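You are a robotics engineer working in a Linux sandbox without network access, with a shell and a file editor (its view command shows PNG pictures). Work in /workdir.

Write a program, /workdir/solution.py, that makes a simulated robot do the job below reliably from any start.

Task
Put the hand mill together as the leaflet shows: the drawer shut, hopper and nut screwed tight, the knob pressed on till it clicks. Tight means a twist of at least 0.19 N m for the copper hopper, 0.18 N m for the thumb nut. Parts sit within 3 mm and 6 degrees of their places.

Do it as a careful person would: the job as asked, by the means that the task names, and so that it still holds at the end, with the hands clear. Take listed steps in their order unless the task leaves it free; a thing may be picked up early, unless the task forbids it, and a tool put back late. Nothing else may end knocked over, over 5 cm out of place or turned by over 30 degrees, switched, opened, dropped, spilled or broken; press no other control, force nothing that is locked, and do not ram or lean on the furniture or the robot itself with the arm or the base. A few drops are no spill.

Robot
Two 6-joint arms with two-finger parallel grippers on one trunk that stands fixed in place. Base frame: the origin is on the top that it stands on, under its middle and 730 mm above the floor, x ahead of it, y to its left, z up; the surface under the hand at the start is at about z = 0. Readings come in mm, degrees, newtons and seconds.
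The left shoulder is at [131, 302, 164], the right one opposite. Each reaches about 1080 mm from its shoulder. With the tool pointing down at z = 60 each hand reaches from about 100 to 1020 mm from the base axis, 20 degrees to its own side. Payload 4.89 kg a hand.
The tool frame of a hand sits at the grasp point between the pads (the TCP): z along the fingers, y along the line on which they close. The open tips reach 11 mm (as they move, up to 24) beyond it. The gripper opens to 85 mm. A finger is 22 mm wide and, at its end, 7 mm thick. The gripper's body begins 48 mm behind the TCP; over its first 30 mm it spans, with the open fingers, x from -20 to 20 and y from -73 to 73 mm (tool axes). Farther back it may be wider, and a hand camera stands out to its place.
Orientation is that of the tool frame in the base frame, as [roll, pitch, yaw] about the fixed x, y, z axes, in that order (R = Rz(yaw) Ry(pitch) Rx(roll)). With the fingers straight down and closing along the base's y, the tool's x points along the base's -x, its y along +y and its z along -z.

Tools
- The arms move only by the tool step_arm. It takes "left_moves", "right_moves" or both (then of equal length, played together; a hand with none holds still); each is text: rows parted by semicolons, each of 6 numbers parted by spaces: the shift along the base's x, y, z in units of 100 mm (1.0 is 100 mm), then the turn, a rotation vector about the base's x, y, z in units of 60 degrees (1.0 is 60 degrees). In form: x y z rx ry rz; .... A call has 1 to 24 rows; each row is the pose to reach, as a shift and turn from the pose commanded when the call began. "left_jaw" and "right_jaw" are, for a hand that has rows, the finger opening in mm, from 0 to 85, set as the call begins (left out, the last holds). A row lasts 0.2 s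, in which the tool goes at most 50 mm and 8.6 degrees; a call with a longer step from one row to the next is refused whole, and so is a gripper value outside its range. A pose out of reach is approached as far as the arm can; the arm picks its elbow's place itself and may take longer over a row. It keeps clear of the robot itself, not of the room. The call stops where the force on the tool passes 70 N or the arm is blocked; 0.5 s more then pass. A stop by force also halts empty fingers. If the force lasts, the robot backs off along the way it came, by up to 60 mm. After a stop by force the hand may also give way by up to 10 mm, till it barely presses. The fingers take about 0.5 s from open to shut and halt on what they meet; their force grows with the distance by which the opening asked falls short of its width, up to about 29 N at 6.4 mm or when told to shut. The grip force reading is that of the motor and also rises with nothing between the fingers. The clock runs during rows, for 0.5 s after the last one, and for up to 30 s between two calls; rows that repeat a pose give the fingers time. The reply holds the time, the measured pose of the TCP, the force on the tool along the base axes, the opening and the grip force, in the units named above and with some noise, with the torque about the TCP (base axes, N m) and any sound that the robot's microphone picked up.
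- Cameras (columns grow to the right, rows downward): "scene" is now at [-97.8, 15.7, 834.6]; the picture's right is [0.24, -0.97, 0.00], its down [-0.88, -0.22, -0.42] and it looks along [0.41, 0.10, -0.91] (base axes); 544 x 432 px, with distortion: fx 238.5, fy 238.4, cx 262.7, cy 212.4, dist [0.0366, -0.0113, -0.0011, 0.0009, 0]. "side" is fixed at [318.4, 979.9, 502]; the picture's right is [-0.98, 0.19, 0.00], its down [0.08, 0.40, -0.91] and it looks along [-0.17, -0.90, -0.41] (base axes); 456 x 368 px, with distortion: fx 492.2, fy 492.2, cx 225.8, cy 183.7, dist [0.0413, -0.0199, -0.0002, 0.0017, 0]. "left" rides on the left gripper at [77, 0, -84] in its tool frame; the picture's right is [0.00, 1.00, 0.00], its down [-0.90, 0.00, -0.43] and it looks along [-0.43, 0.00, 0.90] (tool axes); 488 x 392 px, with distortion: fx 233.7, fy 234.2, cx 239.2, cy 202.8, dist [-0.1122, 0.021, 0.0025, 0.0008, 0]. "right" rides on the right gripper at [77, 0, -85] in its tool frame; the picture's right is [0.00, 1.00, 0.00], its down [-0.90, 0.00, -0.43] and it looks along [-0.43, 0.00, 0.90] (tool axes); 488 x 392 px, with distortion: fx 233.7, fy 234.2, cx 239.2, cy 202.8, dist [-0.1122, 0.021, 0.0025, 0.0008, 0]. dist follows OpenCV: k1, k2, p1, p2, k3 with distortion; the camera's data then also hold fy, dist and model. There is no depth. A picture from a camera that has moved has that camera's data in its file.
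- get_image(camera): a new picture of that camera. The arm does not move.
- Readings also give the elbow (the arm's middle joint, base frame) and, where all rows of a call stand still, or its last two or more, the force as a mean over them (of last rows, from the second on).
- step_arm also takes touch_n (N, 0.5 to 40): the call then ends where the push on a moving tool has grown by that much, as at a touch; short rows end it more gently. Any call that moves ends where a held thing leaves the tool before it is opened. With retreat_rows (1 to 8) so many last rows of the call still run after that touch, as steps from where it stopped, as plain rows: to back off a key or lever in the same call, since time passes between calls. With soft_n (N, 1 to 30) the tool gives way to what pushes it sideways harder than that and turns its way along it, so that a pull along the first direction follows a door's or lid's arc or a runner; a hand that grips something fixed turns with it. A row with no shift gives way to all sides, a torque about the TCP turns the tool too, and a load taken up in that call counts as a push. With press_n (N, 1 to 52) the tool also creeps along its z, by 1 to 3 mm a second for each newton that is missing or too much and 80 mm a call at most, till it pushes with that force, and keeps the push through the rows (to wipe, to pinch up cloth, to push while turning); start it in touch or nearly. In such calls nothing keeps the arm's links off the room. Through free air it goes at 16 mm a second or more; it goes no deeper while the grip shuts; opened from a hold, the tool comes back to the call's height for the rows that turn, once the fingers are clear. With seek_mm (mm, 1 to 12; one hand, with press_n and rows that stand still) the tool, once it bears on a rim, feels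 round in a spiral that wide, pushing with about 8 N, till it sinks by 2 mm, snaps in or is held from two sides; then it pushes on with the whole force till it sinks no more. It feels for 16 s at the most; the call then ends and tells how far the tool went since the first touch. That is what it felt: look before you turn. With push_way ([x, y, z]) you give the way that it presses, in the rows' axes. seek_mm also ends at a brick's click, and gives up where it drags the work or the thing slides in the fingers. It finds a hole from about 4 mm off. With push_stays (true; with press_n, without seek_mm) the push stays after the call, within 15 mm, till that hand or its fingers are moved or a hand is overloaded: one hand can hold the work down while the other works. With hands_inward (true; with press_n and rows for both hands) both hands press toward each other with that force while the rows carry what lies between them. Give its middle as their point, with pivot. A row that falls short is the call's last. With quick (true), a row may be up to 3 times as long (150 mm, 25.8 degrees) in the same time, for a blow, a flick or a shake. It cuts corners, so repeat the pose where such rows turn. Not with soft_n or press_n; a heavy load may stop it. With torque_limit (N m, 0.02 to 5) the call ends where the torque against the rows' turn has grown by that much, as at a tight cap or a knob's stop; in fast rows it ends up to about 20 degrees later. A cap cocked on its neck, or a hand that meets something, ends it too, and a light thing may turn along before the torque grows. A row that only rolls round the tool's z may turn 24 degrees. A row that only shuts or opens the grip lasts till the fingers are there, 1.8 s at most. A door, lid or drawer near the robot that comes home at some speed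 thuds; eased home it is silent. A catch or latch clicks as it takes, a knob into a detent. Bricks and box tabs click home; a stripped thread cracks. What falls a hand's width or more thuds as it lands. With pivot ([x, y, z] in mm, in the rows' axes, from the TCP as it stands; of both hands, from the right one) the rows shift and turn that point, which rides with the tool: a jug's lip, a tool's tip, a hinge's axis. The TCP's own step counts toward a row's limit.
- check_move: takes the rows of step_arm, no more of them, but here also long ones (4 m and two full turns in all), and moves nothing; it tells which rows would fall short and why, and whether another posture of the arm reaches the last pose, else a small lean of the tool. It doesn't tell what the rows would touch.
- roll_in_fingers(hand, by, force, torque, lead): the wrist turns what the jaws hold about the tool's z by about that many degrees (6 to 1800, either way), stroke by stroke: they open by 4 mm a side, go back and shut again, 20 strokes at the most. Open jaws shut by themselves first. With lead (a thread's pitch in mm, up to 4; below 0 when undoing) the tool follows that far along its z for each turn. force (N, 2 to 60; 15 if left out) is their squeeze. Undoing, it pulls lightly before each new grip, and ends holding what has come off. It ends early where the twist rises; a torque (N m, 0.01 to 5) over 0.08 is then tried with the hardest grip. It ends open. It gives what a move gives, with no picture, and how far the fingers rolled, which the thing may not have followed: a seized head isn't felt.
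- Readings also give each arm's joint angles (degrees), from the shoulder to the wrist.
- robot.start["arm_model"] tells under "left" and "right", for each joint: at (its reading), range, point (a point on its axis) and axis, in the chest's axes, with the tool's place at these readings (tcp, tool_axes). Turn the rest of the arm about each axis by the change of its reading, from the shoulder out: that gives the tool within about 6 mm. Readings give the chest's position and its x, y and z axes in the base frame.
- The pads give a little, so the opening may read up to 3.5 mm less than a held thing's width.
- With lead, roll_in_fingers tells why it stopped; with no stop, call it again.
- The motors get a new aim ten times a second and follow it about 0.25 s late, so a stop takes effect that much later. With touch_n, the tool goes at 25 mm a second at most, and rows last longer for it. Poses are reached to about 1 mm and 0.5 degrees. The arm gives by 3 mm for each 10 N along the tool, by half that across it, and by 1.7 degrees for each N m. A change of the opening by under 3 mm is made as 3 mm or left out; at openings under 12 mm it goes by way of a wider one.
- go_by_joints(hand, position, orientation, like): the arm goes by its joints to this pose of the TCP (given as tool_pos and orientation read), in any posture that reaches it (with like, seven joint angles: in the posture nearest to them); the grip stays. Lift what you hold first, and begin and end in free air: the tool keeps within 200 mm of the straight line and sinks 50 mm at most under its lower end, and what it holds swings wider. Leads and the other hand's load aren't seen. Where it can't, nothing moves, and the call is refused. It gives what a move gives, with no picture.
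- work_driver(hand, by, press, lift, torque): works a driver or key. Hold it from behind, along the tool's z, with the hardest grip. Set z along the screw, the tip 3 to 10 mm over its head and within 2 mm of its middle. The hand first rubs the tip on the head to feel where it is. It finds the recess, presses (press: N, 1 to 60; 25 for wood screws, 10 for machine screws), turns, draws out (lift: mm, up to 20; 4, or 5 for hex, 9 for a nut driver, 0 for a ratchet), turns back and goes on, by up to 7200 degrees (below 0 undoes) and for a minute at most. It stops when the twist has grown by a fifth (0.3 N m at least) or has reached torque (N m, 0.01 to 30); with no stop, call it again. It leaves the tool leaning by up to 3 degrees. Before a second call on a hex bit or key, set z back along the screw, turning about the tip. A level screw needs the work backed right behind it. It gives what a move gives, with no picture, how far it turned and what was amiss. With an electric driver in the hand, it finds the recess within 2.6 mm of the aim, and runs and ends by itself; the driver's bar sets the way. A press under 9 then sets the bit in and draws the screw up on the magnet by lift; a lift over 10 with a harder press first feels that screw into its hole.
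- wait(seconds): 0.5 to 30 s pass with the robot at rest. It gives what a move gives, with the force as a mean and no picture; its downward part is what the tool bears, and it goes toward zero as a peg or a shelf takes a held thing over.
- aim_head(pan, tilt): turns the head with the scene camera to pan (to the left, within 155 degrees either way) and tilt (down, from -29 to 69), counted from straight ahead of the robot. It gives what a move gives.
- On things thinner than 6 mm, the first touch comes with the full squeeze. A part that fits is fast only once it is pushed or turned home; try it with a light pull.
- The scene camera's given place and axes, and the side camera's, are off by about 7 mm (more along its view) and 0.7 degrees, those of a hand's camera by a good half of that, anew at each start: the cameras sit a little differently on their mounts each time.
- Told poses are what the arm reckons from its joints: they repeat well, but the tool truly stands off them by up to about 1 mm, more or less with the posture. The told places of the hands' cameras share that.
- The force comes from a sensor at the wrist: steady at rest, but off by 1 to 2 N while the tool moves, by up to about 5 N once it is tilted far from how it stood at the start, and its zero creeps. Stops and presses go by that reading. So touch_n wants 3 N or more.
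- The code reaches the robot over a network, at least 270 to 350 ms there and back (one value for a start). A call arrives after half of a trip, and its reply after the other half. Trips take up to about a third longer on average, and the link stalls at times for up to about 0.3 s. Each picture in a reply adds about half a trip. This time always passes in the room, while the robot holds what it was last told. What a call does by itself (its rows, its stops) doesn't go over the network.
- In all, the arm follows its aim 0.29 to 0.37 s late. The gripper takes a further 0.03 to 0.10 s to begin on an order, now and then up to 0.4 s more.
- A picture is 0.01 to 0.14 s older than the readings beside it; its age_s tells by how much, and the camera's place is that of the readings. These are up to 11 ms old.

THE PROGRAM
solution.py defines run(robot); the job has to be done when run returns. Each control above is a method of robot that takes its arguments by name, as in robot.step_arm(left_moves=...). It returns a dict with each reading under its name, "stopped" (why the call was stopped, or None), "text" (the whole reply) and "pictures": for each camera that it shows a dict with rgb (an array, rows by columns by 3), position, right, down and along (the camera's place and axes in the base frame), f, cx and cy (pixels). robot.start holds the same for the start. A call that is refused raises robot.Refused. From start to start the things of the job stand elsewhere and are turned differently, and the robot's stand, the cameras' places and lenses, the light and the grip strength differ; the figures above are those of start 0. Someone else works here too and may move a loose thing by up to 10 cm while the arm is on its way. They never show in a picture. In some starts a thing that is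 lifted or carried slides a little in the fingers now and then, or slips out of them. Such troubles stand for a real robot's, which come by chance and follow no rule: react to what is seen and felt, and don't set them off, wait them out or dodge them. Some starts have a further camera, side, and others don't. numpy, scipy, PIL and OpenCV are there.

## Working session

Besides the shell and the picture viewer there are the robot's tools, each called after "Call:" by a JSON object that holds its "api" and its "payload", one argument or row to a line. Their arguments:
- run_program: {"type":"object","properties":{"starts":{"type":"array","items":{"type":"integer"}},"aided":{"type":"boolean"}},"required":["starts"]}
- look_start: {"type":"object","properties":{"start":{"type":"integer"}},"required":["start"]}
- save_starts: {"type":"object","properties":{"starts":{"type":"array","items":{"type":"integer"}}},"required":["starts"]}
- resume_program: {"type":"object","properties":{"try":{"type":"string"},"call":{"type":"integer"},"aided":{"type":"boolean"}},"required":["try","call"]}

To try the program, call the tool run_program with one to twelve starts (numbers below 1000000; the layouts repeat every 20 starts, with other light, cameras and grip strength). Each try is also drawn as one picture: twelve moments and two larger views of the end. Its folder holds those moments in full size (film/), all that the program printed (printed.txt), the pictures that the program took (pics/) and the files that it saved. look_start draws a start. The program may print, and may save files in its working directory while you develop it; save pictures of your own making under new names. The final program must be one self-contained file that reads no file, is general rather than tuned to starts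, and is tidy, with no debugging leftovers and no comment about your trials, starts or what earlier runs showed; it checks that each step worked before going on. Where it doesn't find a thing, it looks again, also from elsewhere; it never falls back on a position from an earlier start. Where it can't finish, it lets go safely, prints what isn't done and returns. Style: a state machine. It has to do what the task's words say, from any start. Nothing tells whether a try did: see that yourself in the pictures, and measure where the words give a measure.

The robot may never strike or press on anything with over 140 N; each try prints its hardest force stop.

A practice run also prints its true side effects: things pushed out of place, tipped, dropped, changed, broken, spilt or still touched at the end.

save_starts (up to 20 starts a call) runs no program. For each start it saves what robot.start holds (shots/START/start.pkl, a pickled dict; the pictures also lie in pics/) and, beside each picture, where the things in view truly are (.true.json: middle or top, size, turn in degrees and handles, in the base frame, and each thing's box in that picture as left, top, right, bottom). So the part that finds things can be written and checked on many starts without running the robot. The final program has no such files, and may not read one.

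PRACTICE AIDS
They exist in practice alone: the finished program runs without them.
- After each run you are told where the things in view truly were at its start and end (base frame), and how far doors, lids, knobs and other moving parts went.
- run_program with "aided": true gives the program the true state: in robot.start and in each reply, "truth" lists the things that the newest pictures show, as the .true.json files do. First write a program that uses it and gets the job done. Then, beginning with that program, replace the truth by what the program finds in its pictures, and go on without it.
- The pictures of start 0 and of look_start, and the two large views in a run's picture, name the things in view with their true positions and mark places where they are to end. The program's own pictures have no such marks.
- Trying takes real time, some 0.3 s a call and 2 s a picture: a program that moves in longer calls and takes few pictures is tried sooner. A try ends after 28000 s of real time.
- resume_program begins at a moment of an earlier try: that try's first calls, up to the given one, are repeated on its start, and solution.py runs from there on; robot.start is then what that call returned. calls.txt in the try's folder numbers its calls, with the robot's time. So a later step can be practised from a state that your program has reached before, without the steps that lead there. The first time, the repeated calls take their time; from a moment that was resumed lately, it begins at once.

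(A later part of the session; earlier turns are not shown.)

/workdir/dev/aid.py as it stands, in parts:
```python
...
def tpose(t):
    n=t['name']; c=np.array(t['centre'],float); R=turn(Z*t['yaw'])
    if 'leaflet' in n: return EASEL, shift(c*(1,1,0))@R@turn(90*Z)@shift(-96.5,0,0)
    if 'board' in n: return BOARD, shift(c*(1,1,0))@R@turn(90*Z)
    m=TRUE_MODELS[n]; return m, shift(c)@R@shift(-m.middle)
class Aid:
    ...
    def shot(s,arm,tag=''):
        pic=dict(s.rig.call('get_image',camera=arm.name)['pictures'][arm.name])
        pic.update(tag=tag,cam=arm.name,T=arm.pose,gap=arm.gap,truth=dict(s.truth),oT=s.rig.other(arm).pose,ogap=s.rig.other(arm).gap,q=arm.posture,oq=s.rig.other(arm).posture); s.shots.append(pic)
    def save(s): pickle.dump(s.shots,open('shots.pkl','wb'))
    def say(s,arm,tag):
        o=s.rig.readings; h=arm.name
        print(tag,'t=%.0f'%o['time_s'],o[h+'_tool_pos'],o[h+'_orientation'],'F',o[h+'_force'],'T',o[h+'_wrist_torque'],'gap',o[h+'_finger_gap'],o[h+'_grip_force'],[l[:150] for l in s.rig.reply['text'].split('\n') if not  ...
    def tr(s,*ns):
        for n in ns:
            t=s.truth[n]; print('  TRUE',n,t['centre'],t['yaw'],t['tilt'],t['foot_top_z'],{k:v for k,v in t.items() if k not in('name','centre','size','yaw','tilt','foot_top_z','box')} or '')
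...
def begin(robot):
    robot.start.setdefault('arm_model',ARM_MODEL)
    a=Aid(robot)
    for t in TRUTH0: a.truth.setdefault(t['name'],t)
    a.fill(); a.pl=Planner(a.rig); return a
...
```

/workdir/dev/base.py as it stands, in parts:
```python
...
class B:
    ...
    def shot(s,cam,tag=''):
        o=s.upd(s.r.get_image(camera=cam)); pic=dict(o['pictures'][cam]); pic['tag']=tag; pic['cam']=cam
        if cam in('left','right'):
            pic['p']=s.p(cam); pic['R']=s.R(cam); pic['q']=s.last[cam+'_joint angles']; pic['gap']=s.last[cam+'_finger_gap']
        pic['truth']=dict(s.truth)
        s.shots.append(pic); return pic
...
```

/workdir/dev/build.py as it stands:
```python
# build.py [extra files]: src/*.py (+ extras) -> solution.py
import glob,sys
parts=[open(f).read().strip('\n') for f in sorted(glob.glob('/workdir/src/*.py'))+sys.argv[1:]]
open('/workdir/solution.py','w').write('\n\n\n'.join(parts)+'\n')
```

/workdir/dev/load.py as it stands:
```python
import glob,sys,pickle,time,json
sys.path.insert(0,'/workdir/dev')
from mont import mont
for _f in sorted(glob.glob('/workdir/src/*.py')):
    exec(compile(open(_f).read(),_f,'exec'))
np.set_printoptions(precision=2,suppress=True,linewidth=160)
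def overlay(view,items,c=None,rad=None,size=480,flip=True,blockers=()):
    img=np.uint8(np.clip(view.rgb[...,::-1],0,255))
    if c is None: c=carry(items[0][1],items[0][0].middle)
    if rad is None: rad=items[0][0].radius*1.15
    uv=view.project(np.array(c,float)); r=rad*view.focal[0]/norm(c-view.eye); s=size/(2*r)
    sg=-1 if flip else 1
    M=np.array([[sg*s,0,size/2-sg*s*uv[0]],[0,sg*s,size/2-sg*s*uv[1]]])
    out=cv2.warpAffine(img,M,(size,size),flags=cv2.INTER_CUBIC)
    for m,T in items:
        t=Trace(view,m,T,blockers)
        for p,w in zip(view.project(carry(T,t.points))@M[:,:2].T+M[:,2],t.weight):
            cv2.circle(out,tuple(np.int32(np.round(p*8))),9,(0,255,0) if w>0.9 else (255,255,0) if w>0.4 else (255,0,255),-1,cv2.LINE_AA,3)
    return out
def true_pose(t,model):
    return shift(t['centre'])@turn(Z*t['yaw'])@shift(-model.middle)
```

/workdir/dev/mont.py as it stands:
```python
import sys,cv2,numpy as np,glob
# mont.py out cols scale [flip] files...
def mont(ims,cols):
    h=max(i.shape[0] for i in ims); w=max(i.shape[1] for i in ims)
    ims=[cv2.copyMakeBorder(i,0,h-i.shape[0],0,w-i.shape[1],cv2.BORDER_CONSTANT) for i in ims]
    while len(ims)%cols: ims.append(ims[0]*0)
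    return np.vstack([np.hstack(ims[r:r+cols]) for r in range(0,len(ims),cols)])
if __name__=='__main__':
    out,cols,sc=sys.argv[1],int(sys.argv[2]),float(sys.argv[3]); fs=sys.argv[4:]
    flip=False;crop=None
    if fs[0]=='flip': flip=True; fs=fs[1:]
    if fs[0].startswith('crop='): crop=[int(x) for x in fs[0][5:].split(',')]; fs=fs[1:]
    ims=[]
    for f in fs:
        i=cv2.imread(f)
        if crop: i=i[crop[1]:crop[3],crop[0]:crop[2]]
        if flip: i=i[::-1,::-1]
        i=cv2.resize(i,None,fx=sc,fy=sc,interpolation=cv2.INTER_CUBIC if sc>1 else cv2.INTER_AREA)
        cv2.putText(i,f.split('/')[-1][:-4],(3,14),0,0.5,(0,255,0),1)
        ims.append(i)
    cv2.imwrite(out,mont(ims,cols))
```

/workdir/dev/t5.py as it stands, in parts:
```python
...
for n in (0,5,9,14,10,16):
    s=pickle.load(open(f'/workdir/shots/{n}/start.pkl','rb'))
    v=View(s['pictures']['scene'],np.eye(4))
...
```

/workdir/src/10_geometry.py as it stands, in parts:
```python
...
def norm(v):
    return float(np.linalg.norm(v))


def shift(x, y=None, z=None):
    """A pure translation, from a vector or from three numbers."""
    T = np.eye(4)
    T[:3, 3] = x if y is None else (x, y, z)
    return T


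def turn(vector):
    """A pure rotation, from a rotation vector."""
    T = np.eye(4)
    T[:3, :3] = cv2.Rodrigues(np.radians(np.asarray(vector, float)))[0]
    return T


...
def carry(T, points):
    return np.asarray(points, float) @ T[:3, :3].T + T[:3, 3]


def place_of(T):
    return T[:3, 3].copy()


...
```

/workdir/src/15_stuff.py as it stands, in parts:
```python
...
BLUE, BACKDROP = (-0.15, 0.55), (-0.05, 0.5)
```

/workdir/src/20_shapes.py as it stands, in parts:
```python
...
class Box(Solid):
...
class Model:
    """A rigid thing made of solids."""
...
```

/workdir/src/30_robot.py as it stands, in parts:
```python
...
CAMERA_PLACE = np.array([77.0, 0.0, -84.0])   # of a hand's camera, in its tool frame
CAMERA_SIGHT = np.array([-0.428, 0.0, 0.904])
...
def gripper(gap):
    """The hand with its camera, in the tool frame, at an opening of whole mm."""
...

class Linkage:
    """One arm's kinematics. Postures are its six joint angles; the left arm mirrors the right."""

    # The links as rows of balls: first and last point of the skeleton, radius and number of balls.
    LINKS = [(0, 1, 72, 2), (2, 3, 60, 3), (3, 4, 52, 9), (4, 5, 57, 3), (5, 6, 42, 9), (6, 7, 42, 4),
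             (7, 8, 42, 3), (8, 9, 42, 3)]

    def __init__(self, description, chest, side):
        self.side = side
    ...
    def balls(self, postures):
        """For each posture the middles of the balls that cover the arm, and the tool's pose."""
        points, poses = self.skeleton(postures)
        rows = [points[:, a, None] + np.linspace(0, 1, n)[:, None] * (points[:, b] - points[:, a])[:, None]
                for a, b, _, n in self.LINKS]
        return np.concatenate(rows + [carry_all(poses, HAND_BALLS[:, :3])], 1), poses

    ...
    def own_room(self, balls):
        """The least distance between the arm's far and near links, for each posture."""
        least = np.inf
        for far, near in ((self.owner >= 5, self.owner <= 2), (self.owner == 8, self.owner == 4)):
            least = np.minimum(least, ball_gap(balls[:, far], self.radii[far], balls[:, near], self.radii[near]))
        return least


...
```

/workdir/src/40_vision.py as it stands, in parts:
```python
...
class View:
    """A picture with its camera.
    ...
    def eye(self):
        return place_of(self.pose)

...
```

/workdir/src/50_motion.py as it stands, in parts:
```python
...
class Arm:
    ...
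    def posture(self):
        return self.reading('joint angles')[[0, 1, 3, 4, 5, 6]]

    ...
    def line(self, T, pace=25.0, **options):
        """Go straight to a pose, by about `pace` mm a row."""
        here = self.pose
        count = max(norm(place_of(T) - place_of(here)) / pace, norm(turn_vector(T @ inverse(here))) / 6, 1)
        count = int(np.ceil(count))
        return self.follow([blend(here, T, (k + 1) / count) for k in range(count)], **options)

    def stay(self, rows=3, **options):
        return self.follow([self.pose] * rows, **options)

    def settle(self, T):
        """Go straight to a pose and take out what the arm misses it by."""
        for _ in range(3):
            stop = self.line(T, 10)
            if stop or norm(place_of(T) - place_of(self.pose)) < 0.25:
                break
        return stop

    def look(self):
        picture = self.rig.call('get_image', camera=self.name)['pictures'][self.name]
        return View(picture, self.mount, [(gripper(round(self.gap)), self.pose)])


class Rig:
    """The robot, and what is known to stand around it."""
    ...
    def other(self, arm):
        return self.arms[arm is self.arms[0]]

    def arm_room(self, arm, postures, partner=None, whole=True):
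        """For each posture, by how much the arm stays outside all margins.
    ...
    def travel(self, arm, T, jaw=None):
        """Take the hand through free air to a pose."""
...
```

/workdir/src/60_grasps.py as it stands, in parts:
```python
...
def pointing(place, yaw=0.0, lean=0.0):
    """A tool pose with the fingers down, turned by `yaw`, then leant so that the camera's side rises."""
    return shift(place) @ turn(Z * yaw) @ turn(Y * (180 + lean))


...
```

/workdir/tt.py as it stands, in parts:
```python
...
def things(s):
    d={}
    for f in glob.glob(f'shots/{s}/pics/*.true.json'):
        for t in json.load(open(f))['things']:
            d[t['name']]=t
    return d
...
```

Call:
{"api": "resume_program", "payload": {
  "try": "029_start9",
  "call": 200,
  "aided": true
}}

```text
start 9: the program ran to its end; ended at 665 s after 42 calls; force stops 0; side effects: mill knob is still touched; picture: runs/030_start9/film.png
truly, at the start (base frame, mm): hand mill stand middle [300.0, 50.0, 50.0], turned -90.0 degrees; spice drawer middle [252.0, 200.0, 30.0], turned -90.0 degrees; cone spindle middle [238.0, 336.0, 67.0], turned -23.0 degrees; grinding ring middle [385.0, 334.0, 24.0], turned 123.0 degrees; hopper lid middle [359.0, -137.0, 21.0], turned -24.0 degrees; setting collar middle [187.0, -239.0, 17.0], turned -16.0 degrees; mill crank middle [295.0, -123.0, 23.0], turned -90.0 degrees; mill brush middle [240.0, -218.0, 51.0], turned -90.0 degrees; copper hopper middle [380.0, 200.0, 42.0], turned -90.0 degrees; thumb nut middle [272.0, -259.0, 21.0], turned 142.0 degrees; crank knob middle [173.0, -61.0, 28.0], turned -4.0 degrees; lunch jar leaflet middle [577.0, 270.0, 133.0], turned -90.0 degrees; hand mill leaflet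 middle [557.0, -235.0, 133.0], turned -92.0 degrees; blue board middle [300.0, 50.0, 6.0], turned -90.0 degrees
truly, at the end (base frame, mm): hand mill stand middle [301.0, 50.0, 50.0], turned -90.0 degrees; spice drawer middle [298.0, 50.0, 42.0], turned -90.0 degrees; hopper lid middle [315.0, 51.0, 143.0], turned -13.0 degrees; setting collar middle [316.0, 51.0, 158.0], turned -37.0 degrees; mill crank middle [315.0, 13.0, 174.0], turned -90.0 degrees; mill brush middle [240.0, -218.0, 51.0], turned -90.0 degrees; copper hopper middle [316.0, 50.0, 110.0], turned -83.0 degrees; thumb nut middle [315.0, 51.0, 181.0], turned 133.0 degrees; crank knob middle [314.0, -28.0, 205.0], turned -4.0 degrees; blue board middle [300.0, 50.0, 6.0], turned -90.0 degrees; hand mill leaflet middle [557.0, -235.0, 133.0], turned -92.0 degrees; lunch jar leaflet middle [577.0, 270.0, 133.0], turned -90.0 degrees
  TRUE mill crank [348.0, 70.0, 174.0] 31.0 0 [163.0, 184.0] 
  TRUE hand mill stand [301.0, 50.0, 50.0] -90.0 0 [12.0, 88.0] 
  TRUE thumb nut [315.0, 51.0, 181.0] -106.0 0 [172.0, 189.0] 
gripped t=589 [315.8, 50.5, 196.5] [-179.8, -0.2, 146.5] F [-0.2, -0.9, 0.8] T [0.04, 0.07, 0.0] gap 25.5 39.9 []
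twist t=591 [315.6, 50.9, 196.5] [-179.8, -0.1, 142.4] F [0.0, -0.5, -0.1] T [0.08, 0.0, 0.02] gap 25.5 39.9 ['stopped in row 6 (right hand): the torque grew by the amount asked; the commanded pose is now the measured one']
rest t=593 [315.6, 50.9, 196.5] [-179.8, -0.1, 142.5] F [-0.1, -1.1, -0.1] T [0.08, -0.04, 0.02] gap 25.5 40.2 []
L t=593 [377.1, 84.6, 170.7] [-179.8, 60.0, 29.3] F [-2.6, 1.3, 0.5] T [-0.07, -0.2, 0.28] gap 18.4 0.0 []
  TRUE mill crank [349.0, 68.0, 174.0] 27.0 0 [163.0, 184.0] 
  TRUE thumb nut [315.0, 51.0, 181.0] -110.0 0 [172.0, 189.0] 
[ 47.    7.5 104.4 111.9  90.   82.6] -119.0
  TRUE mill crank [315.0, 13.0, 174.0] -90.0 0 [163.0, 184.0] 
  TRUE thumb nut [315.0, 51.0, 181.0] 133.0 0 [172.0, 189.0] 
pick crank knob right 0 0 50
grip t=654 [172.3, -59.4, 49.6] [-179.9, -0.2, -179.9] F [0.4, -0.2, 0.0] T [0.01, 0.08, 0.01] gap 27.6 40.1 []
  TRUE crank knob [314.0, -28.0, 205.0] -4.0 0 [189.0, 221.0] 
  TRUE mill crank [315.0, 13.0, 174.0] -90.0 0 [163.0, 184.0]
```

```bash
cd /workdir && ls runs/030_start9/pics/*.png && tail -2 runs/030_start9/calls.txt && python3 dev/mont.py pics/a.png 3 1.0 flip $(ls runs/030_start9/pics/*.png | tail -6)
```

```text
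runs/030_start9/pics/251_right.png
runs/030_start9/pics/252_left.png
runs/030_start9/pics/253_right.png
runs/030_start9/pics/258_right.png
runs/030_start9/pics/264_right.png
runs/030_start9/pics/272_right.png
runs/030_start9/pics/275_right.png
runs/030_start9/pics/280_left.png
runs/030_start9/pics/288_right.png
runs/030_start9/pics/294_left.png
runs/030_start9/pics/295_right.png
241 664.0 s get_image
242 664.5 s get_image
```

View /workdir/pics/a.png

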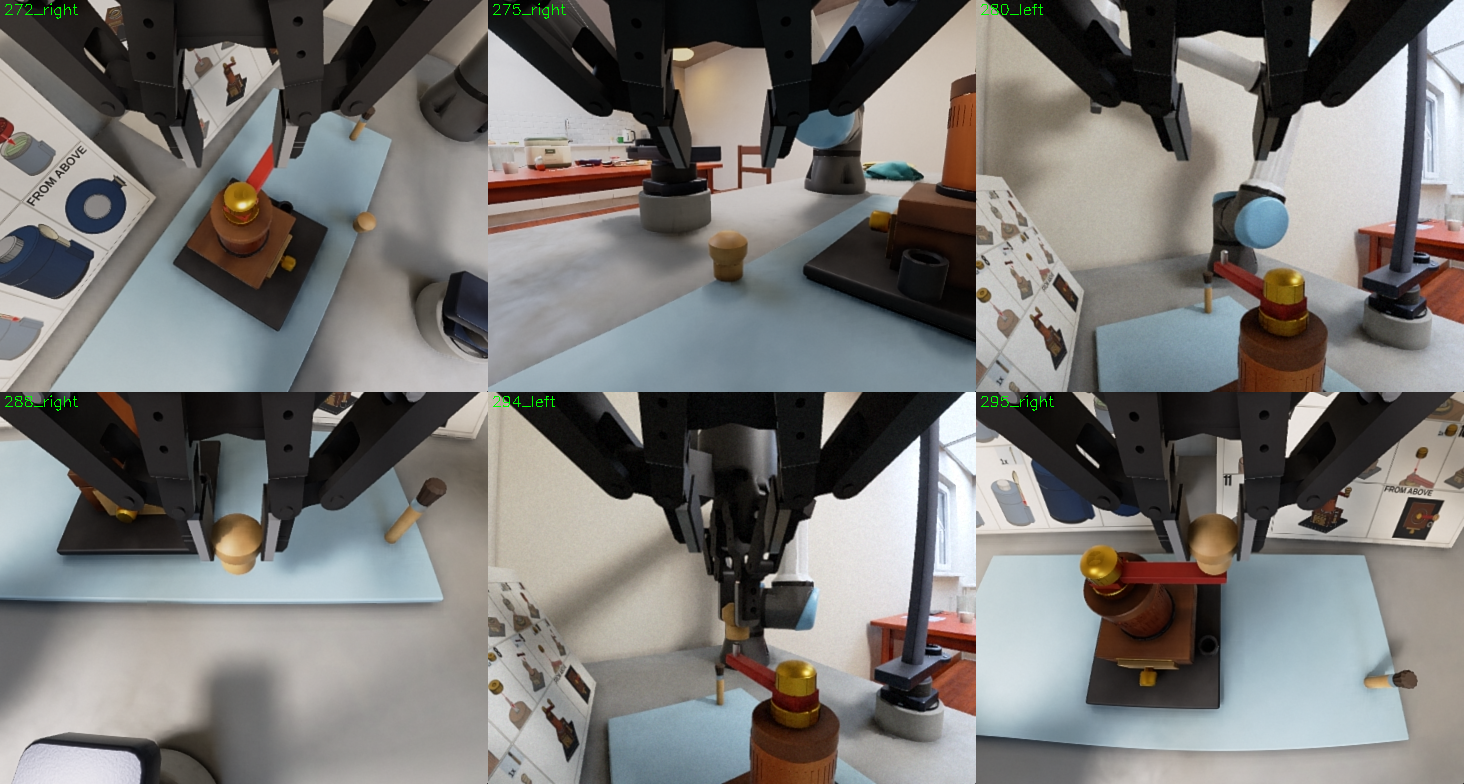

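```bash
cd /workdir && cat > dev/exp.py <<'EOF'
def run(robot):
    a=begin(robot); rig=a.rig; L,R=a.L,a.R
    T=shift(1,-1.3,0)@R.pose; R.settle(T); a.shot(L,'side'); a.tr('crank knob')
    R.line(shift(0,0,-22)@T,3,touch_n=4); a.say(R,'touch'); a.shot(L,'side'); a.tr('crank knob','mill crank')
    for f in (8,14,20,27,35,45):
        R.stay(6,press_n=f); txt=rig.reply['text']; a.say(R,'press %d'%f); a.shot(L,'side'); a.tr('crank knob','mill crank','hopper lid','hand mill stand')
        if 'click' in txt: break
    R.stay(3,jaw=50); R.line(shift(0,0,60)@R.pose); a.shot(L,'side');a.shot(R,'side'); a.tr('crank knob','mill crank','hopper lid','hand mill stand')
    a.save()
EOF
python3 dev/build.py dev/aid.py dev/const9.py dev/exp.py
```

```text
(no output)
```

Call:
{"api": "resume_program", "payload": {
  "try": "030_start9",
  "call": 242,
  "aided": true
}}

```text
start 9: the program ran to its end; ended at 692 s after 22 calls; force stops 0; side effects: none; picture: runs/031_start9/film.png
truly, at the start (base frame, mm): hand mill stand middle [300.0, 50.0, 50.0], turned -90.0 degrees; spice drawer middle [252.0, 200.0, 30.0], turned -90.0 degrees; cone spindle middle [238.0, 336.0, 67.0], turned -23.0 degrees; grinding ring middle [385.0, 334.0, 24.0], turned 123.0 degrees; hopper lid middle [359.0, -137.0, 21.0], turned -24.0 degrees; setting collar middle [187.0, -239.0, 17.0], turned -16.0 degrees; mill crank middle [295.0, -123.0, 23.0], turned -90.0 degrees; mill brush middle [240.0, -218.0, 51.0], turned -90.0 degrees; copper hopper middle [380.0, 200.0, 42.0], turned -90.0 degrees; thumb nut middle [272.0, -259.0, 21.0], turned 142.0 degrees; crank knob middle [173.0, -61.0, 28.0], turned -4.0 degrees; lunch jar leaflet middle [577.0, 270.0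, 133.0], turned -90.0 degrees; hand mill leaflet middle [557.0, -235.0, 133.0], turned -92.0 degrees; blue board middle [300.0, 50.0, 6.0], turned -90.0 degrees
truly, at the end (base frame, mm): hand mill stand middle [301.0, 51.0, 50.0], turned -90.0 degrees; spice drawer middle [298.0, 51.0, 42.0], turned -90.0 degrees; hopper lid middle [316.0, 51.0, 143.0], turned -13.0 degrees; setting collar middle [316.0, 52.0, 158.0], turned -36.0 degrees; mill crank middle [317.0, 14.0, 174.0], turned -89.0 degrees; mill brush middle [240.0, -218.0, 51.0], turned -90.0 degrees; copper hopper middle [316.0, 51.0, 110.0], turned -83.0 degrees; thumb nut middle [316.0, 52.0, 181.0], turned 134.0 degrees; crank knob middle [318.0, -26.0, 188.0], turned -11.0 degrees; blue board middle [300.0, 50.0, 6.0], turned -90.0 degrees; hand mill leaflet middle [557.0, -235.0, 133.0], turned -92.0 degrees; lunch jar leaflet middle [577.0, 270.0, 133.0], turned -90.0 degrees
0] 
press 8 t=674 [315.6, -29.4, 209.3] [180.0, 0.2, -180.0] F [-0.2, -3.0, 8.4] T [-0.05, 0.05, 0.0] gap 27.1 39.8 []
  TRUE crank knob [315.0, -30.0, 188.0] -11.0 0 [172.0, 204.0] 
  TRUE mill crank [315.0, 10.0, 173.0] -90.0 2 [161.0, 185.0] 
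  TRUE hopper lid [316.0, 50.0, 144.0] -13.0 1 [134.0, 154.0] 
  TRUE hand mill stand [301.0, 50.0, 50.0] -90.0 0 [12.0, 88.0] 
press 14 t=676 [316.0, -29.7, 208.9] [-179.8, 0.3, 180.0] F [-0.8, -5.4, 14.6] T [-0.21, 0.07, 0.0] gap 27.1 40.0 []
  TRUE crank knob [316.0, -30.0, 187.0] -11.0 0 [171.0, 203.0] 
  TRUE mill crank [316.0, 10.0, 173.0] -90.0 2 [161.0, 185.0] 
  TRUE hopper lid [316.0, 50.0, 144.0] -13.0 2 [134.0, 154.0] 
  TRUE hand mill stand [301.0, 50.0, 50.0] -90.0 0 [12.0, 88.0] 
press 20 t=679 [316.3, -30.3, 207.8] [179.9, 0.4, -179.9] F [0.2, -7.4, 19.4] T [0.0, 0.06, 0.03] gap 27.6 39.6 ['heard: snap']
  TRUE crank knob [316.0, -30.0, 186.0] -11.0 1 [170.0, 203.0] 
  TRUE mill crank [316.0, 10.0, 173.0] -89.0 2 [161.0, 185.0] 
  TRUE hopper lid [316.0, 50.0, 144.0] -13.0 2 [134.0, 154.0] 
  TRUE hand mill stand [301.0, 51.0, 50.0] -90.0 0 [12.0, 88.0] 
press 27 t=681 [316.4, -30.1, 202.7] [179.9, 0.5, -180.0] F [0.4, -7.6, 22.2] T [0.02, 0.07, 0.04] gap 27.1 39.6 []
  TRUE crank knob [317.0, -30.0, 186.0] -11.0 2 [170.0, 203.0] 
  TRUE mill crank [316.0, 10.0, 173.0] -89.0 2 [161.0, 185.0] 
  TRUE hopper lid [316.0, 50.0, 144.0] -13.0 2 [134.0, 154.0] 
  TRUE hand mill stand [301.0, 51.0, 50.0] -90.0 0 [12.0, 88.0] 
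press 35 t=684 [316.5, -30.2, 194.1] [179.5, 0.5, -180.0] F [0.7, -13.7, 32.4] T [0.23, 0.09, 0.02] gap 27.1 39.8 []
  TRUE crank knob [317.0, -30.0, 186.0] -11.0 2 [170.0, 202.0] 
  TRUE mill crank [316.0, 10.0, 173.0] -89.0 2 [160.0, 185.0] 
  TRUE hopper lid [316.0, 50.0, 144.0] -13.0 2 [134.0, 154.0] 
  TRUE hand mill stand [301.0, 51.0, 50.0] -90.0 0 [12.0, 88.0] 
press 45 t=687 [317.1, -30.3, 193.4] [179.1, 0.6, -179.7] F [-1.1, -17.0, 44.3] T [0.42, 0.12, 0.15] gap 27.1 39.6 []
  TRUE crank knob [317.0, -30.0, 185.0] -11.0 2 [169.0, 202.0] 
  TRUE mill crank [316.0, 10.0, 172.0] -89.0 2 [160.0, 185.0] 
  TRUE hopper lid [316.0, 50.0, 144.0] -13.0 2 [134.0, 154.0] 
  TRUE hand mill stand [301.0, 51.0, 50.0] -90.0 0 [12.0, 88.0] 
  TRUE crank knob [318.0, -26.0, 188.0] -11.0 0 [172.0, 205.0] 
  TRUE mill crank [317.0, 14.0, 174.0] -89.0 0 [163.0, 184.0] 
  TRUE hopper lid [316.0, 51.0, 143.0] -13.0 0 [134.0, 152.0] 
  TRUE hand mill stand [301.0, 51.0, 50.0] -90.0 0 [12.0, 88.0]
```

```bash
cd /workdir
python3 - <<'EOF'
import re
s=open('/workdir/src/30_robot.py').read()
s=s.replace('''class Linkage:''','''class Balls:
    """A row of balls that can stand in a camera's sight, like a Model."""

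    def __init__(self, middles, radii):
        self.middles, self.radii = middles, radii
        self.middle = middles.mean(0)
        self.radius = (np.linalg.norm(middles - self.middle, axis=1) + radii).max()

    def cast(self, eye, rays):
        ahead = rays @ (self.middles - eye).T
        inside = self.radii ** 2 - ((self.middles - eye) ** 2).sum(1) + ahead ** 2
        depths = np.where((inside > 0) & (ahead > 0), ahead - np.sqrt(abs(inside)), np.inf)
        return depths.min(1), depths.argmin(1)


class Linkage:''')
open('/workdir/src/30_robot.py','w').write(s)
s=open('/workdir/src/50_motion.py').read()
s=s.replace('''        return View(picture, self.mount, [(gripper(round(self.gap)), self.pose)])
''','''        return View(picture, self.mount, self.screens())

    def screens(self):
        """What of the robot can stand in this hand's sight."""
        found = []
        for arm in self.rig.arms:
            links = arm.linkage
            far = links.owner < (5 if arm is self else 8)
            found += [(gripper(round(arm.gap)), arm.pose),
                      (Balls(links.balls(arm.posture)[0][0, far], links.radii[far] + 5), np.eye(4))]
        return found
''')
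open('/workdir/src/50_motion.py','w').write(s)
EOF
cat > dev/exp.py <<'EOF'
def viewpoint(target, yaw, lean, distance, clear=14):
    T = pointing((0, 0, 0), yaw, lean)
    sight = carry(turn(Y * clear), CAMERA_SIGHT)
    return shift(target - carry(T, CAMERA_PLACE + distance * sight)) @ T
def visit(a,arm,target,yaw,lean,dist,tag):
    rig=a.rig
    for dd,dy,dl in sorted(itertools.product((0,30,60),(0,-20,20,-40,40),(0,-10,10)),key=lambda v:v[0]/30+abs(v[1])/20+abs(v[2])/10):
        T=viewpoint(np.array(target,float),yaw+dy,lean+dl,dist+dd); q=arm.linkage.posture(T)
        if q is not None and rig.arm_room(arm,q)[0]>0:
            try: rig.travel(arm,T)
            except Hitch as h: print(tag,h); continue
            a.shot(arm,tag); 
            if dd or dy or dl: print(arm.name,tag,yaw,lean,'changed',dd,dy,dl)
            return
    print(arm.name,tag,yaw,lean,'NO VIEW')
def run(robot):
    a=Aid(robot); rig=a.rig
    rig.things['clutter']=(Model(Box(BACKDROP,(120,900),(-330,330),(0,130))),np.eye(4))
    rig.things['behind']=(Model(Box(BACKDROP,(480,900),(-900,900),(0,270))),np.eye(4))
    rig.bounds=np.array([(-1000.,-560,130),(630,600,1100)]); rig.bounds[0,2]=0
    for arm in rig.arms:
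        rig.travel(arm,pointing((330,-260*arm.side,420),0,0))
    for arm in rig.arms: a.shot(arm,'lookout')
    b=np.array(a.truth['blue board']['centre'],float); s=np.array(a.truth['hand mill stand']['centre'],float)
    rig.things.pop('behind')
    for n,t in a.truth.items():
        if 'leaflet' in n: rig.things[n]=tpose(t)
    rig.bounds[1,0]=b[0]+375; rig.bounds[0,1]=b[1]-650; rig.bounds[1,1]=b[1]+700
    for arm in rig.arms:
        k=-arm.side; o=rig.other(arm); rig.travel(o,o.home)
        for x,y,yaw,lean in ((90,330,0,0),(-130,330,0,10),(-150,110,0,10),(90,110,0,0)):
            visit(a,arm,b+(x,y*k,0),yaw,lean,330,'survey')
        for yaw,lean,d in ((0,-25,250),(-80*k,-30,250),(-150*k,0,240),(80*k,0,240),(-60*k,40,250)):
            visit(a,arm,s,yaw,lean,d,'calib')
    a.save()
EOF
python3 dev/build.py dev/aid.py dev/const9.py dev/exp.py
```

```text
(no output)
```

Call:
{"api": "run_program", "payload": {
  "starts": [1,14],
  "aided": true
}}

```text
start 1: the program crashed; ended at 6 s after 4 calls; force stops 0; side effects: none; picture: runs/032_start1/film.png
truly, at the start (base frame, mm): hand mill stand middle [350.0, -50.0, 50.0], turned -90.0 degrees; spice drawer middle [302.0, 100.0, 30.0], turned -90.0 degrees; cone spindle middle [357.0, 346.0, 10.0], turned 172.0 degrees; grinding ring middle [424.0, 240.0, 24.0], turned 11.0 degrees; hopper lid middle [477.0, -227.0, 21.0], turned 20.0 degrees; setting collar middle [341.0, -365.0, 14.0], turned -48.0 degrees; mill crank middle [350.0, -192.0, 23.0], turned -54.0 degrees; mill brush middle [290.0, -318.0, 51.0], turned -90.0 degrees; copper hopper middle [430.0, 100.0, 42.0], turned -90.0 degrees; thumb nut middle [448.0, -348.0, 21.0], turned -36.0 degrees; crank knob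 middle [199.0, -282.0, 13.0], turned 127.0 degrees; lunch jar leaflet middle [627.0, 170.0, 133.0], turned -90.0 degrees; hand mill leaflet middle [627.0, -270.0, 133.0], turned -90.0 degrees; blue board middle [350.0, -50.0, 6.0], turned -90.0 degrees
truly, at the end (base frame, mm): hand mill stand middle [350.0, -50.0, 50.0], turned -90.0 degrees; spice drawer middle [302.0, 100.0, 30.0], turned -90.0 degrees; cone spindle middle [357.0, 346.0, 10.0], turned 172.0 degrees; grinding ring middle [424.0, 240.0, 24.0], turned 11.0 degrees; hopper lid middle [477.0, -227.0, 21.0], turned 20.0 degrees; setting collar middle [341.0, -365.0, 14.0], turned -48.0 degrees; mill crank middle [350.0, -192.0, 23.0], turned -54.0 degrees; mill brush middle [290.0, -318.0, 51.0], turned -90.0 degrees; copper hopper middle [430.0, 100.0, 42.0], turned -90.0 degrees; thumb nut middle [448.0, -348.0, 21.0], turned -36.0 degrees; crank knob middle [199.0, -282.0, 13.0], turned 127.0 degrees; hand mill leaflet middle [627.0, -270.0, 133.0], turned -90.0 degrees
Traceback (most recent call last):
  File "solution.py", line 1125, in run
    k=-arm.side; o=rig.other(arm); rig.travel(o,o.home)
                                   ~~~~~~~~~~^^^^^^^^^^
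  File "solution.py", line 905, in travel
    raise Hitch(f'the {arm.name} arm finds no way')
<run_path>.Hitch: the right arm finds no way

start 14: the program crashed; ended at 3 s after 1 calls; force stops 0; side effects: none; picture: runs/032_start14/film.png
truly, at the start (base frame, mm): hand mill stand middle [250.0, -50.0, 50.0], turned -90.0 degrees; spice drawer middle [200.0, 123.0, 30.0], turned 126.0 degrees; cone spindle middle [44.0, -67.0, 10.0], turned 88.0 degrees; grinding ring middle [326.0, 186.0, 24.0], turned -45.0 degrees; hopper lid middle [262.0, -264.0, 21.0], turned -4.0 degrees; setting collar middle [268.0, -365.0, 14.0], turned -167.0 degrees; mill crank middle [397.0, -197.0, 11.0], turned -88.0 degrees; mill brush middle [190.0, -318.0, 51.0], turned -90.0 degrees; copper hopper middle [316.0, 103.0, 42.0], turned -180.0 degrees; thumb nut middle [111.0, -180.0, 15.0], turned 29.0 degrees; crank knob middle [379.0, -310.0, 28.0], turned 37.0 degrees; lunch jar leaflet middle [527.0, 170.0, 133.0], turned -90.0 degrees; hand mill leaflet middle [522.0, -296.0, 133.0], turned -92.0 degrees; blue board middle [250.0, -50.0, 6.0], turned -90.0 degrees
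truly, at the end (base frame, mm): hand mill stand middle [250.0, -50.0, 50.0], turned -90.0 degrees; spice drawer middle [200.0, 123.0, 30.0], turned 126.0 degrees; cone spindle middle [44.0, -67.0, 10.0], turned 88.0 degrees; grinding ring middle [326.0, 186.0, 24.0], turned -45.0 degrees; hopper lid middle [262.0, -264.0, 21.0], turned -4.0 degrees; setting collar middle [268.0, -365.0, 14.0], turned -167.0 degrees; mill crank middle [397.0, -197.0, 11.0], turned -88.0 degrees; mill brush middle [190.0, -318.0, 51.0], turned -90.0 degrees; copper hopper middle [316.0, 103.0, 42.0], turned -180.0 degrees; thumb nut middle [111.0, -180.0, 15.0], turned 29.0 degrees; crank knob middle [379.0, -310.0, 28.0], turned 37.0 degrees; hand mill leaflet middle [522.0, -296.0, 133.0], turned -92.0 degrees; lunch jar leaflet middle [527.0, 170.0, 133.0], turned -90.0 degrees
Traceback (most recent call last):
  File "solution.py", line 1117, in run
    rig.travel(arm,pointing((330,-260*arm.side,420),0,0))
    ~~~~~~~~~~^^^^^^^^^^^^^^^^^^^^^^^^^^^^^^^^^^^^^^^^^^^
  File "solution.py", line 905, in travel
    raise Hitch(f'the {arm.name} arm finds no way')
<run_path>.Hitch: the right arm finds no way
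```

```bash
cd /workdir/dev && cat > fake.py <<'EOF'
from load import *
exec(open('/workdir/dev/aid.py').read()); exec(open('/workdir/dev/const9.py').read())
class Fake:
    """kinematic stand-in: jumps to the last row"""
    class Refused(Exception): pass
    def __init__(s,n):
        s.start=pickle.load(open(f'/workdir/shots/{n}/start.pkl','rb'))
        T={}
        for f in glob.glob(f'/workdir/shots/{n}/pics/*.true.json'):
            d=json.load(open(f))
            for t in (d if isinstance(d,list) else d['things']): T[t['name']]=t
        s.start['truth']=list(T.values())
        s.own=Rig(s); s.rows=0
    def reply(s): return dict(s.own.readings,stopped=None,text='')
    def step_arm(s,**k):
        for arm in s.own.arms:
            m=k.get(arm.name+'_moves')
            if m:
                s.rows+=m.count(';')+1
                r=np.array(m.split(';')[-1].split(),float); T=turn(r[3:]*60)@arm.pose; T[:3,3]=place_of(arm.pose)+r[:3]*100
                put(arm,T,k.get(arm.name+'_jaw',arm.gap))
        return s.reply()
    def get_image(s,camera): return dict(s.reply(),pictures=s.start['pictures'])
def put(arm,T,gap=85):
    q=arm.linkage.posture(T); r=arm.rig.readings; h=arm.name
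    r[h+'_tool_pos']=place_of(T); r[h+'_orientation']=Rotation.from_matrix(T[:3,:3]).as_euler('xyz',degrees=True); r[h+'_joint angles']=np.insert(q,2,0); r[h+'_finger_gap']=gap
EOF
cat > t13.py <<'EOF'
from fake import *
for n in range(19):
    f=Fake(n); print(n,[(f.start[h+'_tool_pos'],f.start[h+'_elbow']) for h in('left','right')])
a=Aid(Fake(14)); rig=a.rig
rig.things['clutter']=(Model(Box(BACKDROP,(120,900),(-330,330),(0,130))),np.eye(4))
rig.things['behind']=(Model(Box(BACKDROP,(480,900),(-900,900),(0,270))),np.eye(4))
rig.bounds=np.array([(-1000.,-560,0),(630,600,1100)])
for arm in rig.arms:
  for T in (arm.pose,pointing((330,-260*arm.side,420),0,0),arm.home):
    q=arm.linkage.posture(T); b=arm.linkage.balls(q)[0][0]
    print(arm.name,q,rig.arm_room(arm,q),arm.linkage.own_room(b[None]),(b-arm.linkage.radii[:,None])[5:].min(0),(b+arm.linkage.radii[:,None])[5:].max(0))
EOF
python3 t13.py
```

```text
0 [([428.3, 485.5, 297.7], [-57.9, 341.1, 565.0]), ([474.5, -11.1, 289.3], [123.1, -372.9, 582.0])]
1 [([554.7, 85.7, 306.6], [142.0, 381.0, 578.9]), ([585.4, -394.3, 332.6], [78.0, -416.9, 589.0])]
2 [([540.7, 149.2, 338.9], [100.1, 402.0, 587.2]), ([547.8, -309.8, 303.6], [52.0, -413.1, 589.1])]
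3 [([601.8, 524.9, 356.2], [102.0, 431.9, 587.1]), ([549.8, -110.9, 327.7], [124.8, -390.0, 583.1])]
4 [([570.3, 365.6, 306.3], [65.9, 414.0, 589.0]), ([532.1, -176.5, 330.2], [79.9, -408.0, 588.1])]
5 [([559.9, 32.1, 322.6], [170.9, 358.8, 570.1]), ([584.1, -405.5, 333.3], [76.9, -417.1, 588.9])]
6 [([494.6, 264.7, 354.9], [10.1, 415.0, 586.0]), ([630.9, -217.0, 273.0], [162.0, -401.1, 576.2])]
7 [([420.0, 372.0, 318.6], [-88.2, 375.9, 560.0]), ([559.9, -40.6, 347.5], [167.1, -363.0, 571.1])]
8 [([511.9, 229.5, 377.3], [40.0, 415.0, 589.0]), ([534.1, -172.3, 372.9], [85.0, -406.9, 587.9])]
9 [([554.0, 316.5, 266.0], [62.9, 413.0, 589.2]), ([537.5, -160.7, 367.6], [93.0, -405.0, 588.0])]
10 [([548.4, 120.6, 353.3], [120.0, 392.9, 583.9]), ([592.7, -439.6, 304.7], [87.0, -421.2, 588.0])]
11 [([621.7, 347.4, 332.5], [118.0, 418.9, 584.9]), ([552.8, -95.3, 327.6], [135.9, -385.1, 580.9])]
12 [([533.7, 173.3, 290.6], [85.9, 406.9, 588.0]), ([538.1, -356.5, 281.8], [38.1, -410.0, 588.0])]
13 [([536.5, 163.8, 338.5], [89.1, 405.2, 588.1]), ([466.4, -312.0, 358.8], [-32.0, -407.0, 579.1])]
14 [([560.7, 1.4, 324.8], [186.1, 345.2, 563.1]), ([522.0, -517.3, 357.4], [29.0, -394.9, 586.9])]
15 [([491.4, 270.1, 340.5], [5.1, 415.0, 585.1]), ([532.8, -175.9, 302.1], [83.0, -407.9, 588.0])]
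16 [([582.2, 317.3, 290.1], [88.0, 415.2, 588.0]), ([554.3, -87.3, 313.3], [141.1, -382.0, 580.1])]
17 [([553.3, 88.1, 357.2], [140.0, 382.2, 580.0]), ([485.9, -427.6, 368.3], [-19.0, -385.1, 580.0])]
18 [([561.3, 6.7, 314.7], [184.0, 347.0, 563.8]), ([608.2, -497.7, 294.1], [107.1, -432.0, 586.1])]
left [28.04 20.22 69.17 89.39 90.   28.14] [-18.74] [118.57] [-57.05 -78.53 111.9 ] [638.74 401.83 619.77]
left [  5.38 -26.53  99.03  72.49  90.     5.38] [18.58] [118.57] [-199.14  180.08  111.9 ] [408.01 487.89 704.11]
left [-10.42 -19.01  94.78  75.77  90.   -10.42] [-13.12] [116.04] [-132.06  202.35  111.9 ] [497.99 498.86 704.11]
right [-28.42  -5.35  93.56  88.29  89.95 -28.32] [-73.28] [105.09] [ -28.36 -623.28  111.9 ] [ 599.91 -222.6   644.11]
right [  5.37 -26.58  99.04  72.46  90.     5.37] [18.26] [118.64] [-199.11 -487.67  111.9 ] [ 407.99 -179.86  704.14]
right [-10.44 -19.05  94.81  75.75  90.   -10.44] [-13.4] [116.09] [-132.01 -498.66  111.9 ] [ 498.03 -201.98  704.14]
```

```bash
cd /workdir && sed -i 's/Box(BACKDROP,(120,900),(-330,330),(0,130))/Box(BACKDROP,(215,900),(-900,900),(0,130))/' dev/exp.py && cd dev && cat > t13.py <<'EOF'
from fake import *
import os
exec(open('exp.py').read()); os.chdir('/tmp')
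for n in map(int,sys.argv[1:]):
    f=Fake(n); t=time.time(); print('---',n)
    try: run(f)
    except Hitch as h: print('HITCH',h)
    print('rows',f.rows,'cpu %.1f'%(time.time()-t))
EOF
python3 t13.py $(seq 0 18)
```

```text
--- 0
left calib -60 40 changed 0 0 -10
right calib 60 40 changed 0 -20 -10
rows 264 cpu 0.4
--- 1
left calib -60 40 changed 0 0 -10
right calib 60 40 changed 0 0 -10
rows 261 cpu 0.3
--- 2
left calib -60 40 changed 0 0 -10
right calib 60 40 changed 0 0 -10
rows 257 cpu 0.3
--- 3Traceback (most recent call last):
  File "/workdir/dev/t13.py", line 6, in <module>
    try: run(f)
         ~~~^^^
  File "<string>", line 24, in run
KeyError: 'blue board'
```

```bash
cd /workdir/dev && python3 - <<'EOF'
s=open('fake.py').read()
s=s.replace("        s.start['truth']=list(T.values())\n","        T.setdefault('blue board',dict(name='blue board',centre=T['hand mill stand']['centre'],yaw=-90))\n        s.start['truth']=list(T.values())\n")
open('fake.py','w').write(s)
EOF
python3 t13.py $(seq 0 18)
```

```text
--- 0
left calib -60 40 changed 0 0 -10
right calib 60 40 changed 0 -20 -10
rows 264 cpu 0.4
--- 1
left calib -60 40 changed 0 0 -10
right calib 60 40 changed 0 0 -10
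rows 261 cpu 0.3
--- 2
left calib -60 40 changed 0 0 -10
right calib 60 40 changed 0 0 -10
rows 257 cpu 0.3
--- 3
left calib -60 40 changed 0 0 -10
right calib 60 40 changed 0 -20 -10
rows 263 cpu 0.4
--- 4
left calib -60 40 changed 0 0 -10
right calib 60 40 changed 0 0 -10
rows 257 cpu 0.3
--- 5
left calib -60 40 changed 0 0 -10
right survey 0 10 changed 0 0 10
right calib 60 40 changed 0 0 -10
rows 261 cpu 0.3
--- 6
left calib -60 40 changed 0 0 -10
right calib 60 40 changed 0 0 -10
rows 257 cpu 0.3
--- 7
left survey 0 10 changed 0 0 10
left calib -60 40 changed 0 0 -10
right calib 60 40 changed 0 0 -10
rows 256 cpu 0.3
--- 8
left calib -60 40 changed 0 0 -10
right calib 60 40 changed 0 0 -10
rows 256 cpu 0.3
--- 9
left calib -60 40 changed 0 0 -10
right calib 60 40 changed 0 -20 -10
rows 255 cpu 0.3
--- 10
left calib -60 40 changed 0 0 -10
right calib 60 40 changed 0 0 -10
rows 260 cpu 0.3
--- 11
left calib -60 40 changed 0 0 -10
right calib 60 40 changed 0 -20 -10
rows 257 cpu 0.3
--- 12
left calib -60 40 changed 0 0 -10
right calib 60 40 changed 0 0 -10
rows 259 cpu 0.3
--- 13
left calib -60 40 changed 0 -20 -10
right calib 60 40 changed 0 0 -10
rows 259 cpu 0.3
--- 14
left calib -60 40 changed 0 0 -10
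right survey 0 10 changed 0 0 10
right calib 60 40 changed 0 0 -10
rows 261 cpu 0.3
--- 15
left survey 0 10 changed 0 0 10
left calib -60 40 changed 0 0 -10
right calib 0 -25 changed 0 0 10
right calib 60 40 changed 0 0 -10
rows 253 cpu 0.3
--- 16
left calib -60 40 changed 0 0 -10
right calib 60 40 changed 0 -20 -10
rows 260 cpu 0.3
--- 17
left calib -60 40 changed 0 0 -10
right calib 60 40 changed 0 0 -10
rows 257 cpu 0.3
--- 18
left calib -60 40 changed 0 -20 -10
right calib 60 40 changed 0 0 -10
rows 293 cpu 0.7
```

```bash
cd /workdir && python3 dev/build.py dev/aid.py dev/const9.py dev/exp.py
```

```text
(no output)
```

Call:
{"api": "run_program", "payload": {
  "starts": [1,14,15],
  "aided": true
}}

```text
start 1: the program ran to its end; ended at 86 s after 46 calls; force stops 0; side effects: none; picture: runs/033_start1/film.png
truly, at the start (base frame, mm): hand mill stand middle [350.0, -50.0, 50.0], turned -90.0 degrees; spice drawer middle [302.0, 100.0, 30.0], turned -90.0 degrees; cone spindle middle [357.0, 346.0, 10.0], turned 172.0 degrees; grinding ring middle [424.0, 240.0, 24.0], turned 11.0 degrees; hopper lid middle [477.0, -227.0, 21.0], turned 20.0 degrees; setting collar middle [341.0, -365.0, 14.0], turned -48.0 degrees; mill crank middle [350.0, -192.0, 23.0], turned -54.0 degrees; mill brush middle [290.0, -318.0, 51.0], turned -90.0 degrees; copper hopper middle [430.0, 100.0, 42.0], turned -90.0 degrees; thumb nut middle [448.0, -348.0, 21.0], turned -36.0 degrees; crank knob middle [199.0, -282.0, 13.0], turned 127.0 degrees; lunch jar leaflet middle [627.0, 170.0, 133.0], turned -90.0 degrees; hand mill leaflet middle [627.0, -270.0, 133.0], turned -90.0 degrees; blue board middle [350.0, -50.0, 6.0], turned -90.0 degrees
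truly, at the end (base frame, mm): hand mill stand middle [350.0, -50.0, 50.0], turned -90.0 degrees; spice drawer middle [302.0, 100.0, 30.0], turned -90.0 degrees; cone spindle middle [357.0, 346.0, 10.0], turned 172.0 degrees; grinding ring middle [424.0, 240.0, 24.0], turned 11.0 degrees; hopper lid middle [477.0, -227.0, 21.0], turned 20.0 degrees; setting collar middle [341.0, -365.0, 14.0], turned -48.0 degrees; mill crank middle [350.0, -192.0, 23.0], turned -54.0 degrees; mill brush middle [290.0, -318.0, 51.0], turned -90.0 degrees; copper hopper middle [430.0, 100.0, 42.0], turned -90.0 degrees; thumb nut middle [448.0, -348.0, 21.0], turned -36.0 degrees; crank knob middle [199.0, -282.0, 13.0], turned 127.0 degrees; blue board middle [350.0, -50.0, 6.0], turned -90.0 degrees; lunch jar leaflet middle [627.0, 170.0, 133.0], turned -90.0 degrees; hand mill leaflet middle [627.0, -270.0, 133.0], turned -90.0 degrees
left calib -60 40 changed 0 0 -10
right calib 60 40 changed 0 0 -10

start 14: the program ran to its end; ended at 90 s after 46 calls; force stops 0; side effects: none; picture: runs/033_start14/film.png
truly, at the start (base frame, mm): hand mill stand middle [250.0, -50.0, 50.0], turned -90.0 degrees; spice drawer middle [200.0, 123.0, 30.0], turned 126.0 degrees; cone spindle middle [44.0, -67.0, 10.0], turned 88.0 degrees; grinding ring middle [326.0, 186.0, 24.0], turned -45.0 degrees; hopper lid middle [262.0, -264.0, 21.0], turned -4.0 degrees; setting collar middle [268.0, -365.0, 14.0], turned -167.0 degrees; mill crank middle [397.0, -197.0, 11.0], turned -88.0 degrees; mill brush middle [190.0, -318.0, 51.0], turned -90.0 degrees; copper hopper middle [316.0, 103.0, 42.0], turned -180.0 degrees; thumb nut middle [111.0, -180.0, 15.0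], turned 29.0 degrees; crank knob middle [379.0, -310.0, 28.0], turned 37.0 degrees; lunch jar leaflet middle [527.0, 170.0, 133.0], turned -90.0 degrees; hand mill leaflet middle [522.0, -296.0, 133.0], turned -92.0 degrees; blue board middle [250.0, -50.0, 6.0], turned -90.0 degrees
truly, at the end (base frame, mm): hand mill stand middle [250.0, -50.0, 50.0], turned -90.0 degrees; spice drawer middle [200.0, 123.0, 30.0], turned 126.0 degrees; cone spindle middle [44.0, -67.0, 10.0], turned 88.0 degrees; grinding ring middle [326.0, 186.0, 24.0], turned -45.0 degrees; hopper lid middle [262.0, -264.0, 21.0], turned -4.0 degrees; setting collar middle [268.0, -365.0, 14.0], turned -167.0 degrees; mill crank middle [397.0, -197.0, 11.0], turned -88.0 degrees; mill brush middle [190.0, -318.0, 51.0], turned -90.0 degrees; copper hopper middle [316.0, 103.0, 42.0], turned -180.0 degrees; thumb nut middle [111.0, -180.0, 15.0], turned 29.0 degrees; crank knob middle [379.0, -310.0, 28.0], turned 37.0 degrees; blue board middle [250.0, -50.0, 6.0], turned -90.0 degrees; lunch jar leaflet middle [527.0, 170.0, 133.0], turned -90.0 degrees; hand mill leaflet middle [522.0, -296.0, 133.0], turned -92.0 degrees
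left calib -60 40 changed 0 0 -10
right survey 0 10 changed 0 0 10
right calib 60 40 changed 0 0 -10

start 15: the program crashed; ended at 6 s after 4 calls; force stops 0; side effects: none; picture: runs/033_start15/film.png
truly, at the start (base frame, mm): hand mill stand middle [228.0, 54.0, 50.0], turned 104.0 degrees; spice drawer middle [202.0, 200.0, 30.0], turned -90.0 degrees; cone spindle middle [438.0, 328.0, 49.0], turned -67.0 degrees; grinding ring middle [297.0, 337.0, 24.0], turned -13.0 degrees; hopper lid middle [372.0, -97.0, 21.0], turned -7.0 degrees; setting collar middle [286.0, -267.0, 13.0], turned 37.0 degrees; mill crank middle [248.0, -157.0, 23.0], turned -90.0 degrees; mill brush middle [190.0, -218.0, 51.0], turned -90.0 degrees; copper hopper middle [376.0, 248.0, 42.0], turned 61.0 degrees; thumb nut middle [107.0, -92.0, 9.0], turned -80.0 degrees; crank knob middle [354.0, -251.0, 28.0], turned -42.0 degrees; hand mill leaflet middle [527.0, -189.0, 133.0], turned -92.0 degrees; lunch jar leaflet middle [527.0, 270.0, 133.0], turned -90.0 degrees
truly, at the end (base frame, mm): hand mill stand middle [228.0, 54.0, 50.0], turned 104.0 degrees; spice drawer middle [202.0, 200.0, 30.0], turned -90.0 degrees; cone spindle middle [438.0, 328.0, 49.0], turned -67.0 degrees; grinding ring middle [297.0, 337.0, 24.0], turned -13.0 degrees; hopper lid middle [372.0, -97.0, 21.0], turned -7.0 degrees; setting collar middle [286.0, -267.0, 13.0], turned 37.0 degrees; mill crank middle [248.0, -157.0, 23.0], turned -90.0 degrees; mill brush middle [190.0, -218.0, 51.0], turned -90.0 degrees; copper hopper middle [376.0, 248.0, 42.0], turned 61.0 degrees; thumb nut middle [107.0, -92.0, 9.0], turned -80.0 degrees; crank knob middle [354.0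, -251.0, 28.0], turned -42.0 degrees; lunch jar leaflet middle [527.0, 270.0, 133.0], turned -90.0 degrees; hand mill leaflet middle [527.0, -189.0, 133.0], turned -92.0 degrees
Traceback (most recent call last):
  File "solution.py", line 1119, in run
    b=np.array(a.truth['blue board']['centre'],float); s=np.array(a.truth['hand mill stand']['centre'],float)
               ~~~~~~~^^^^^^^^^^^^^^
KeyError: 'blue board'
```

```bash
cd /workdir && sed -i "s/b=np.array(a.truth\['blue board'\]\['centre'\],float);/b=np.array(a.truth['lunch jar leaflet']['centre'],float)-(277,220,127);/" dev/exp.py && python3 dev/build.py dev/aid.py dev/const9.py dev/exp.py && python3 dev/mont.py pics/a.png 5 0.8 flip $(ls runs/033_start14/pics/*.png | tail -20)
```

```text
(no output)
```

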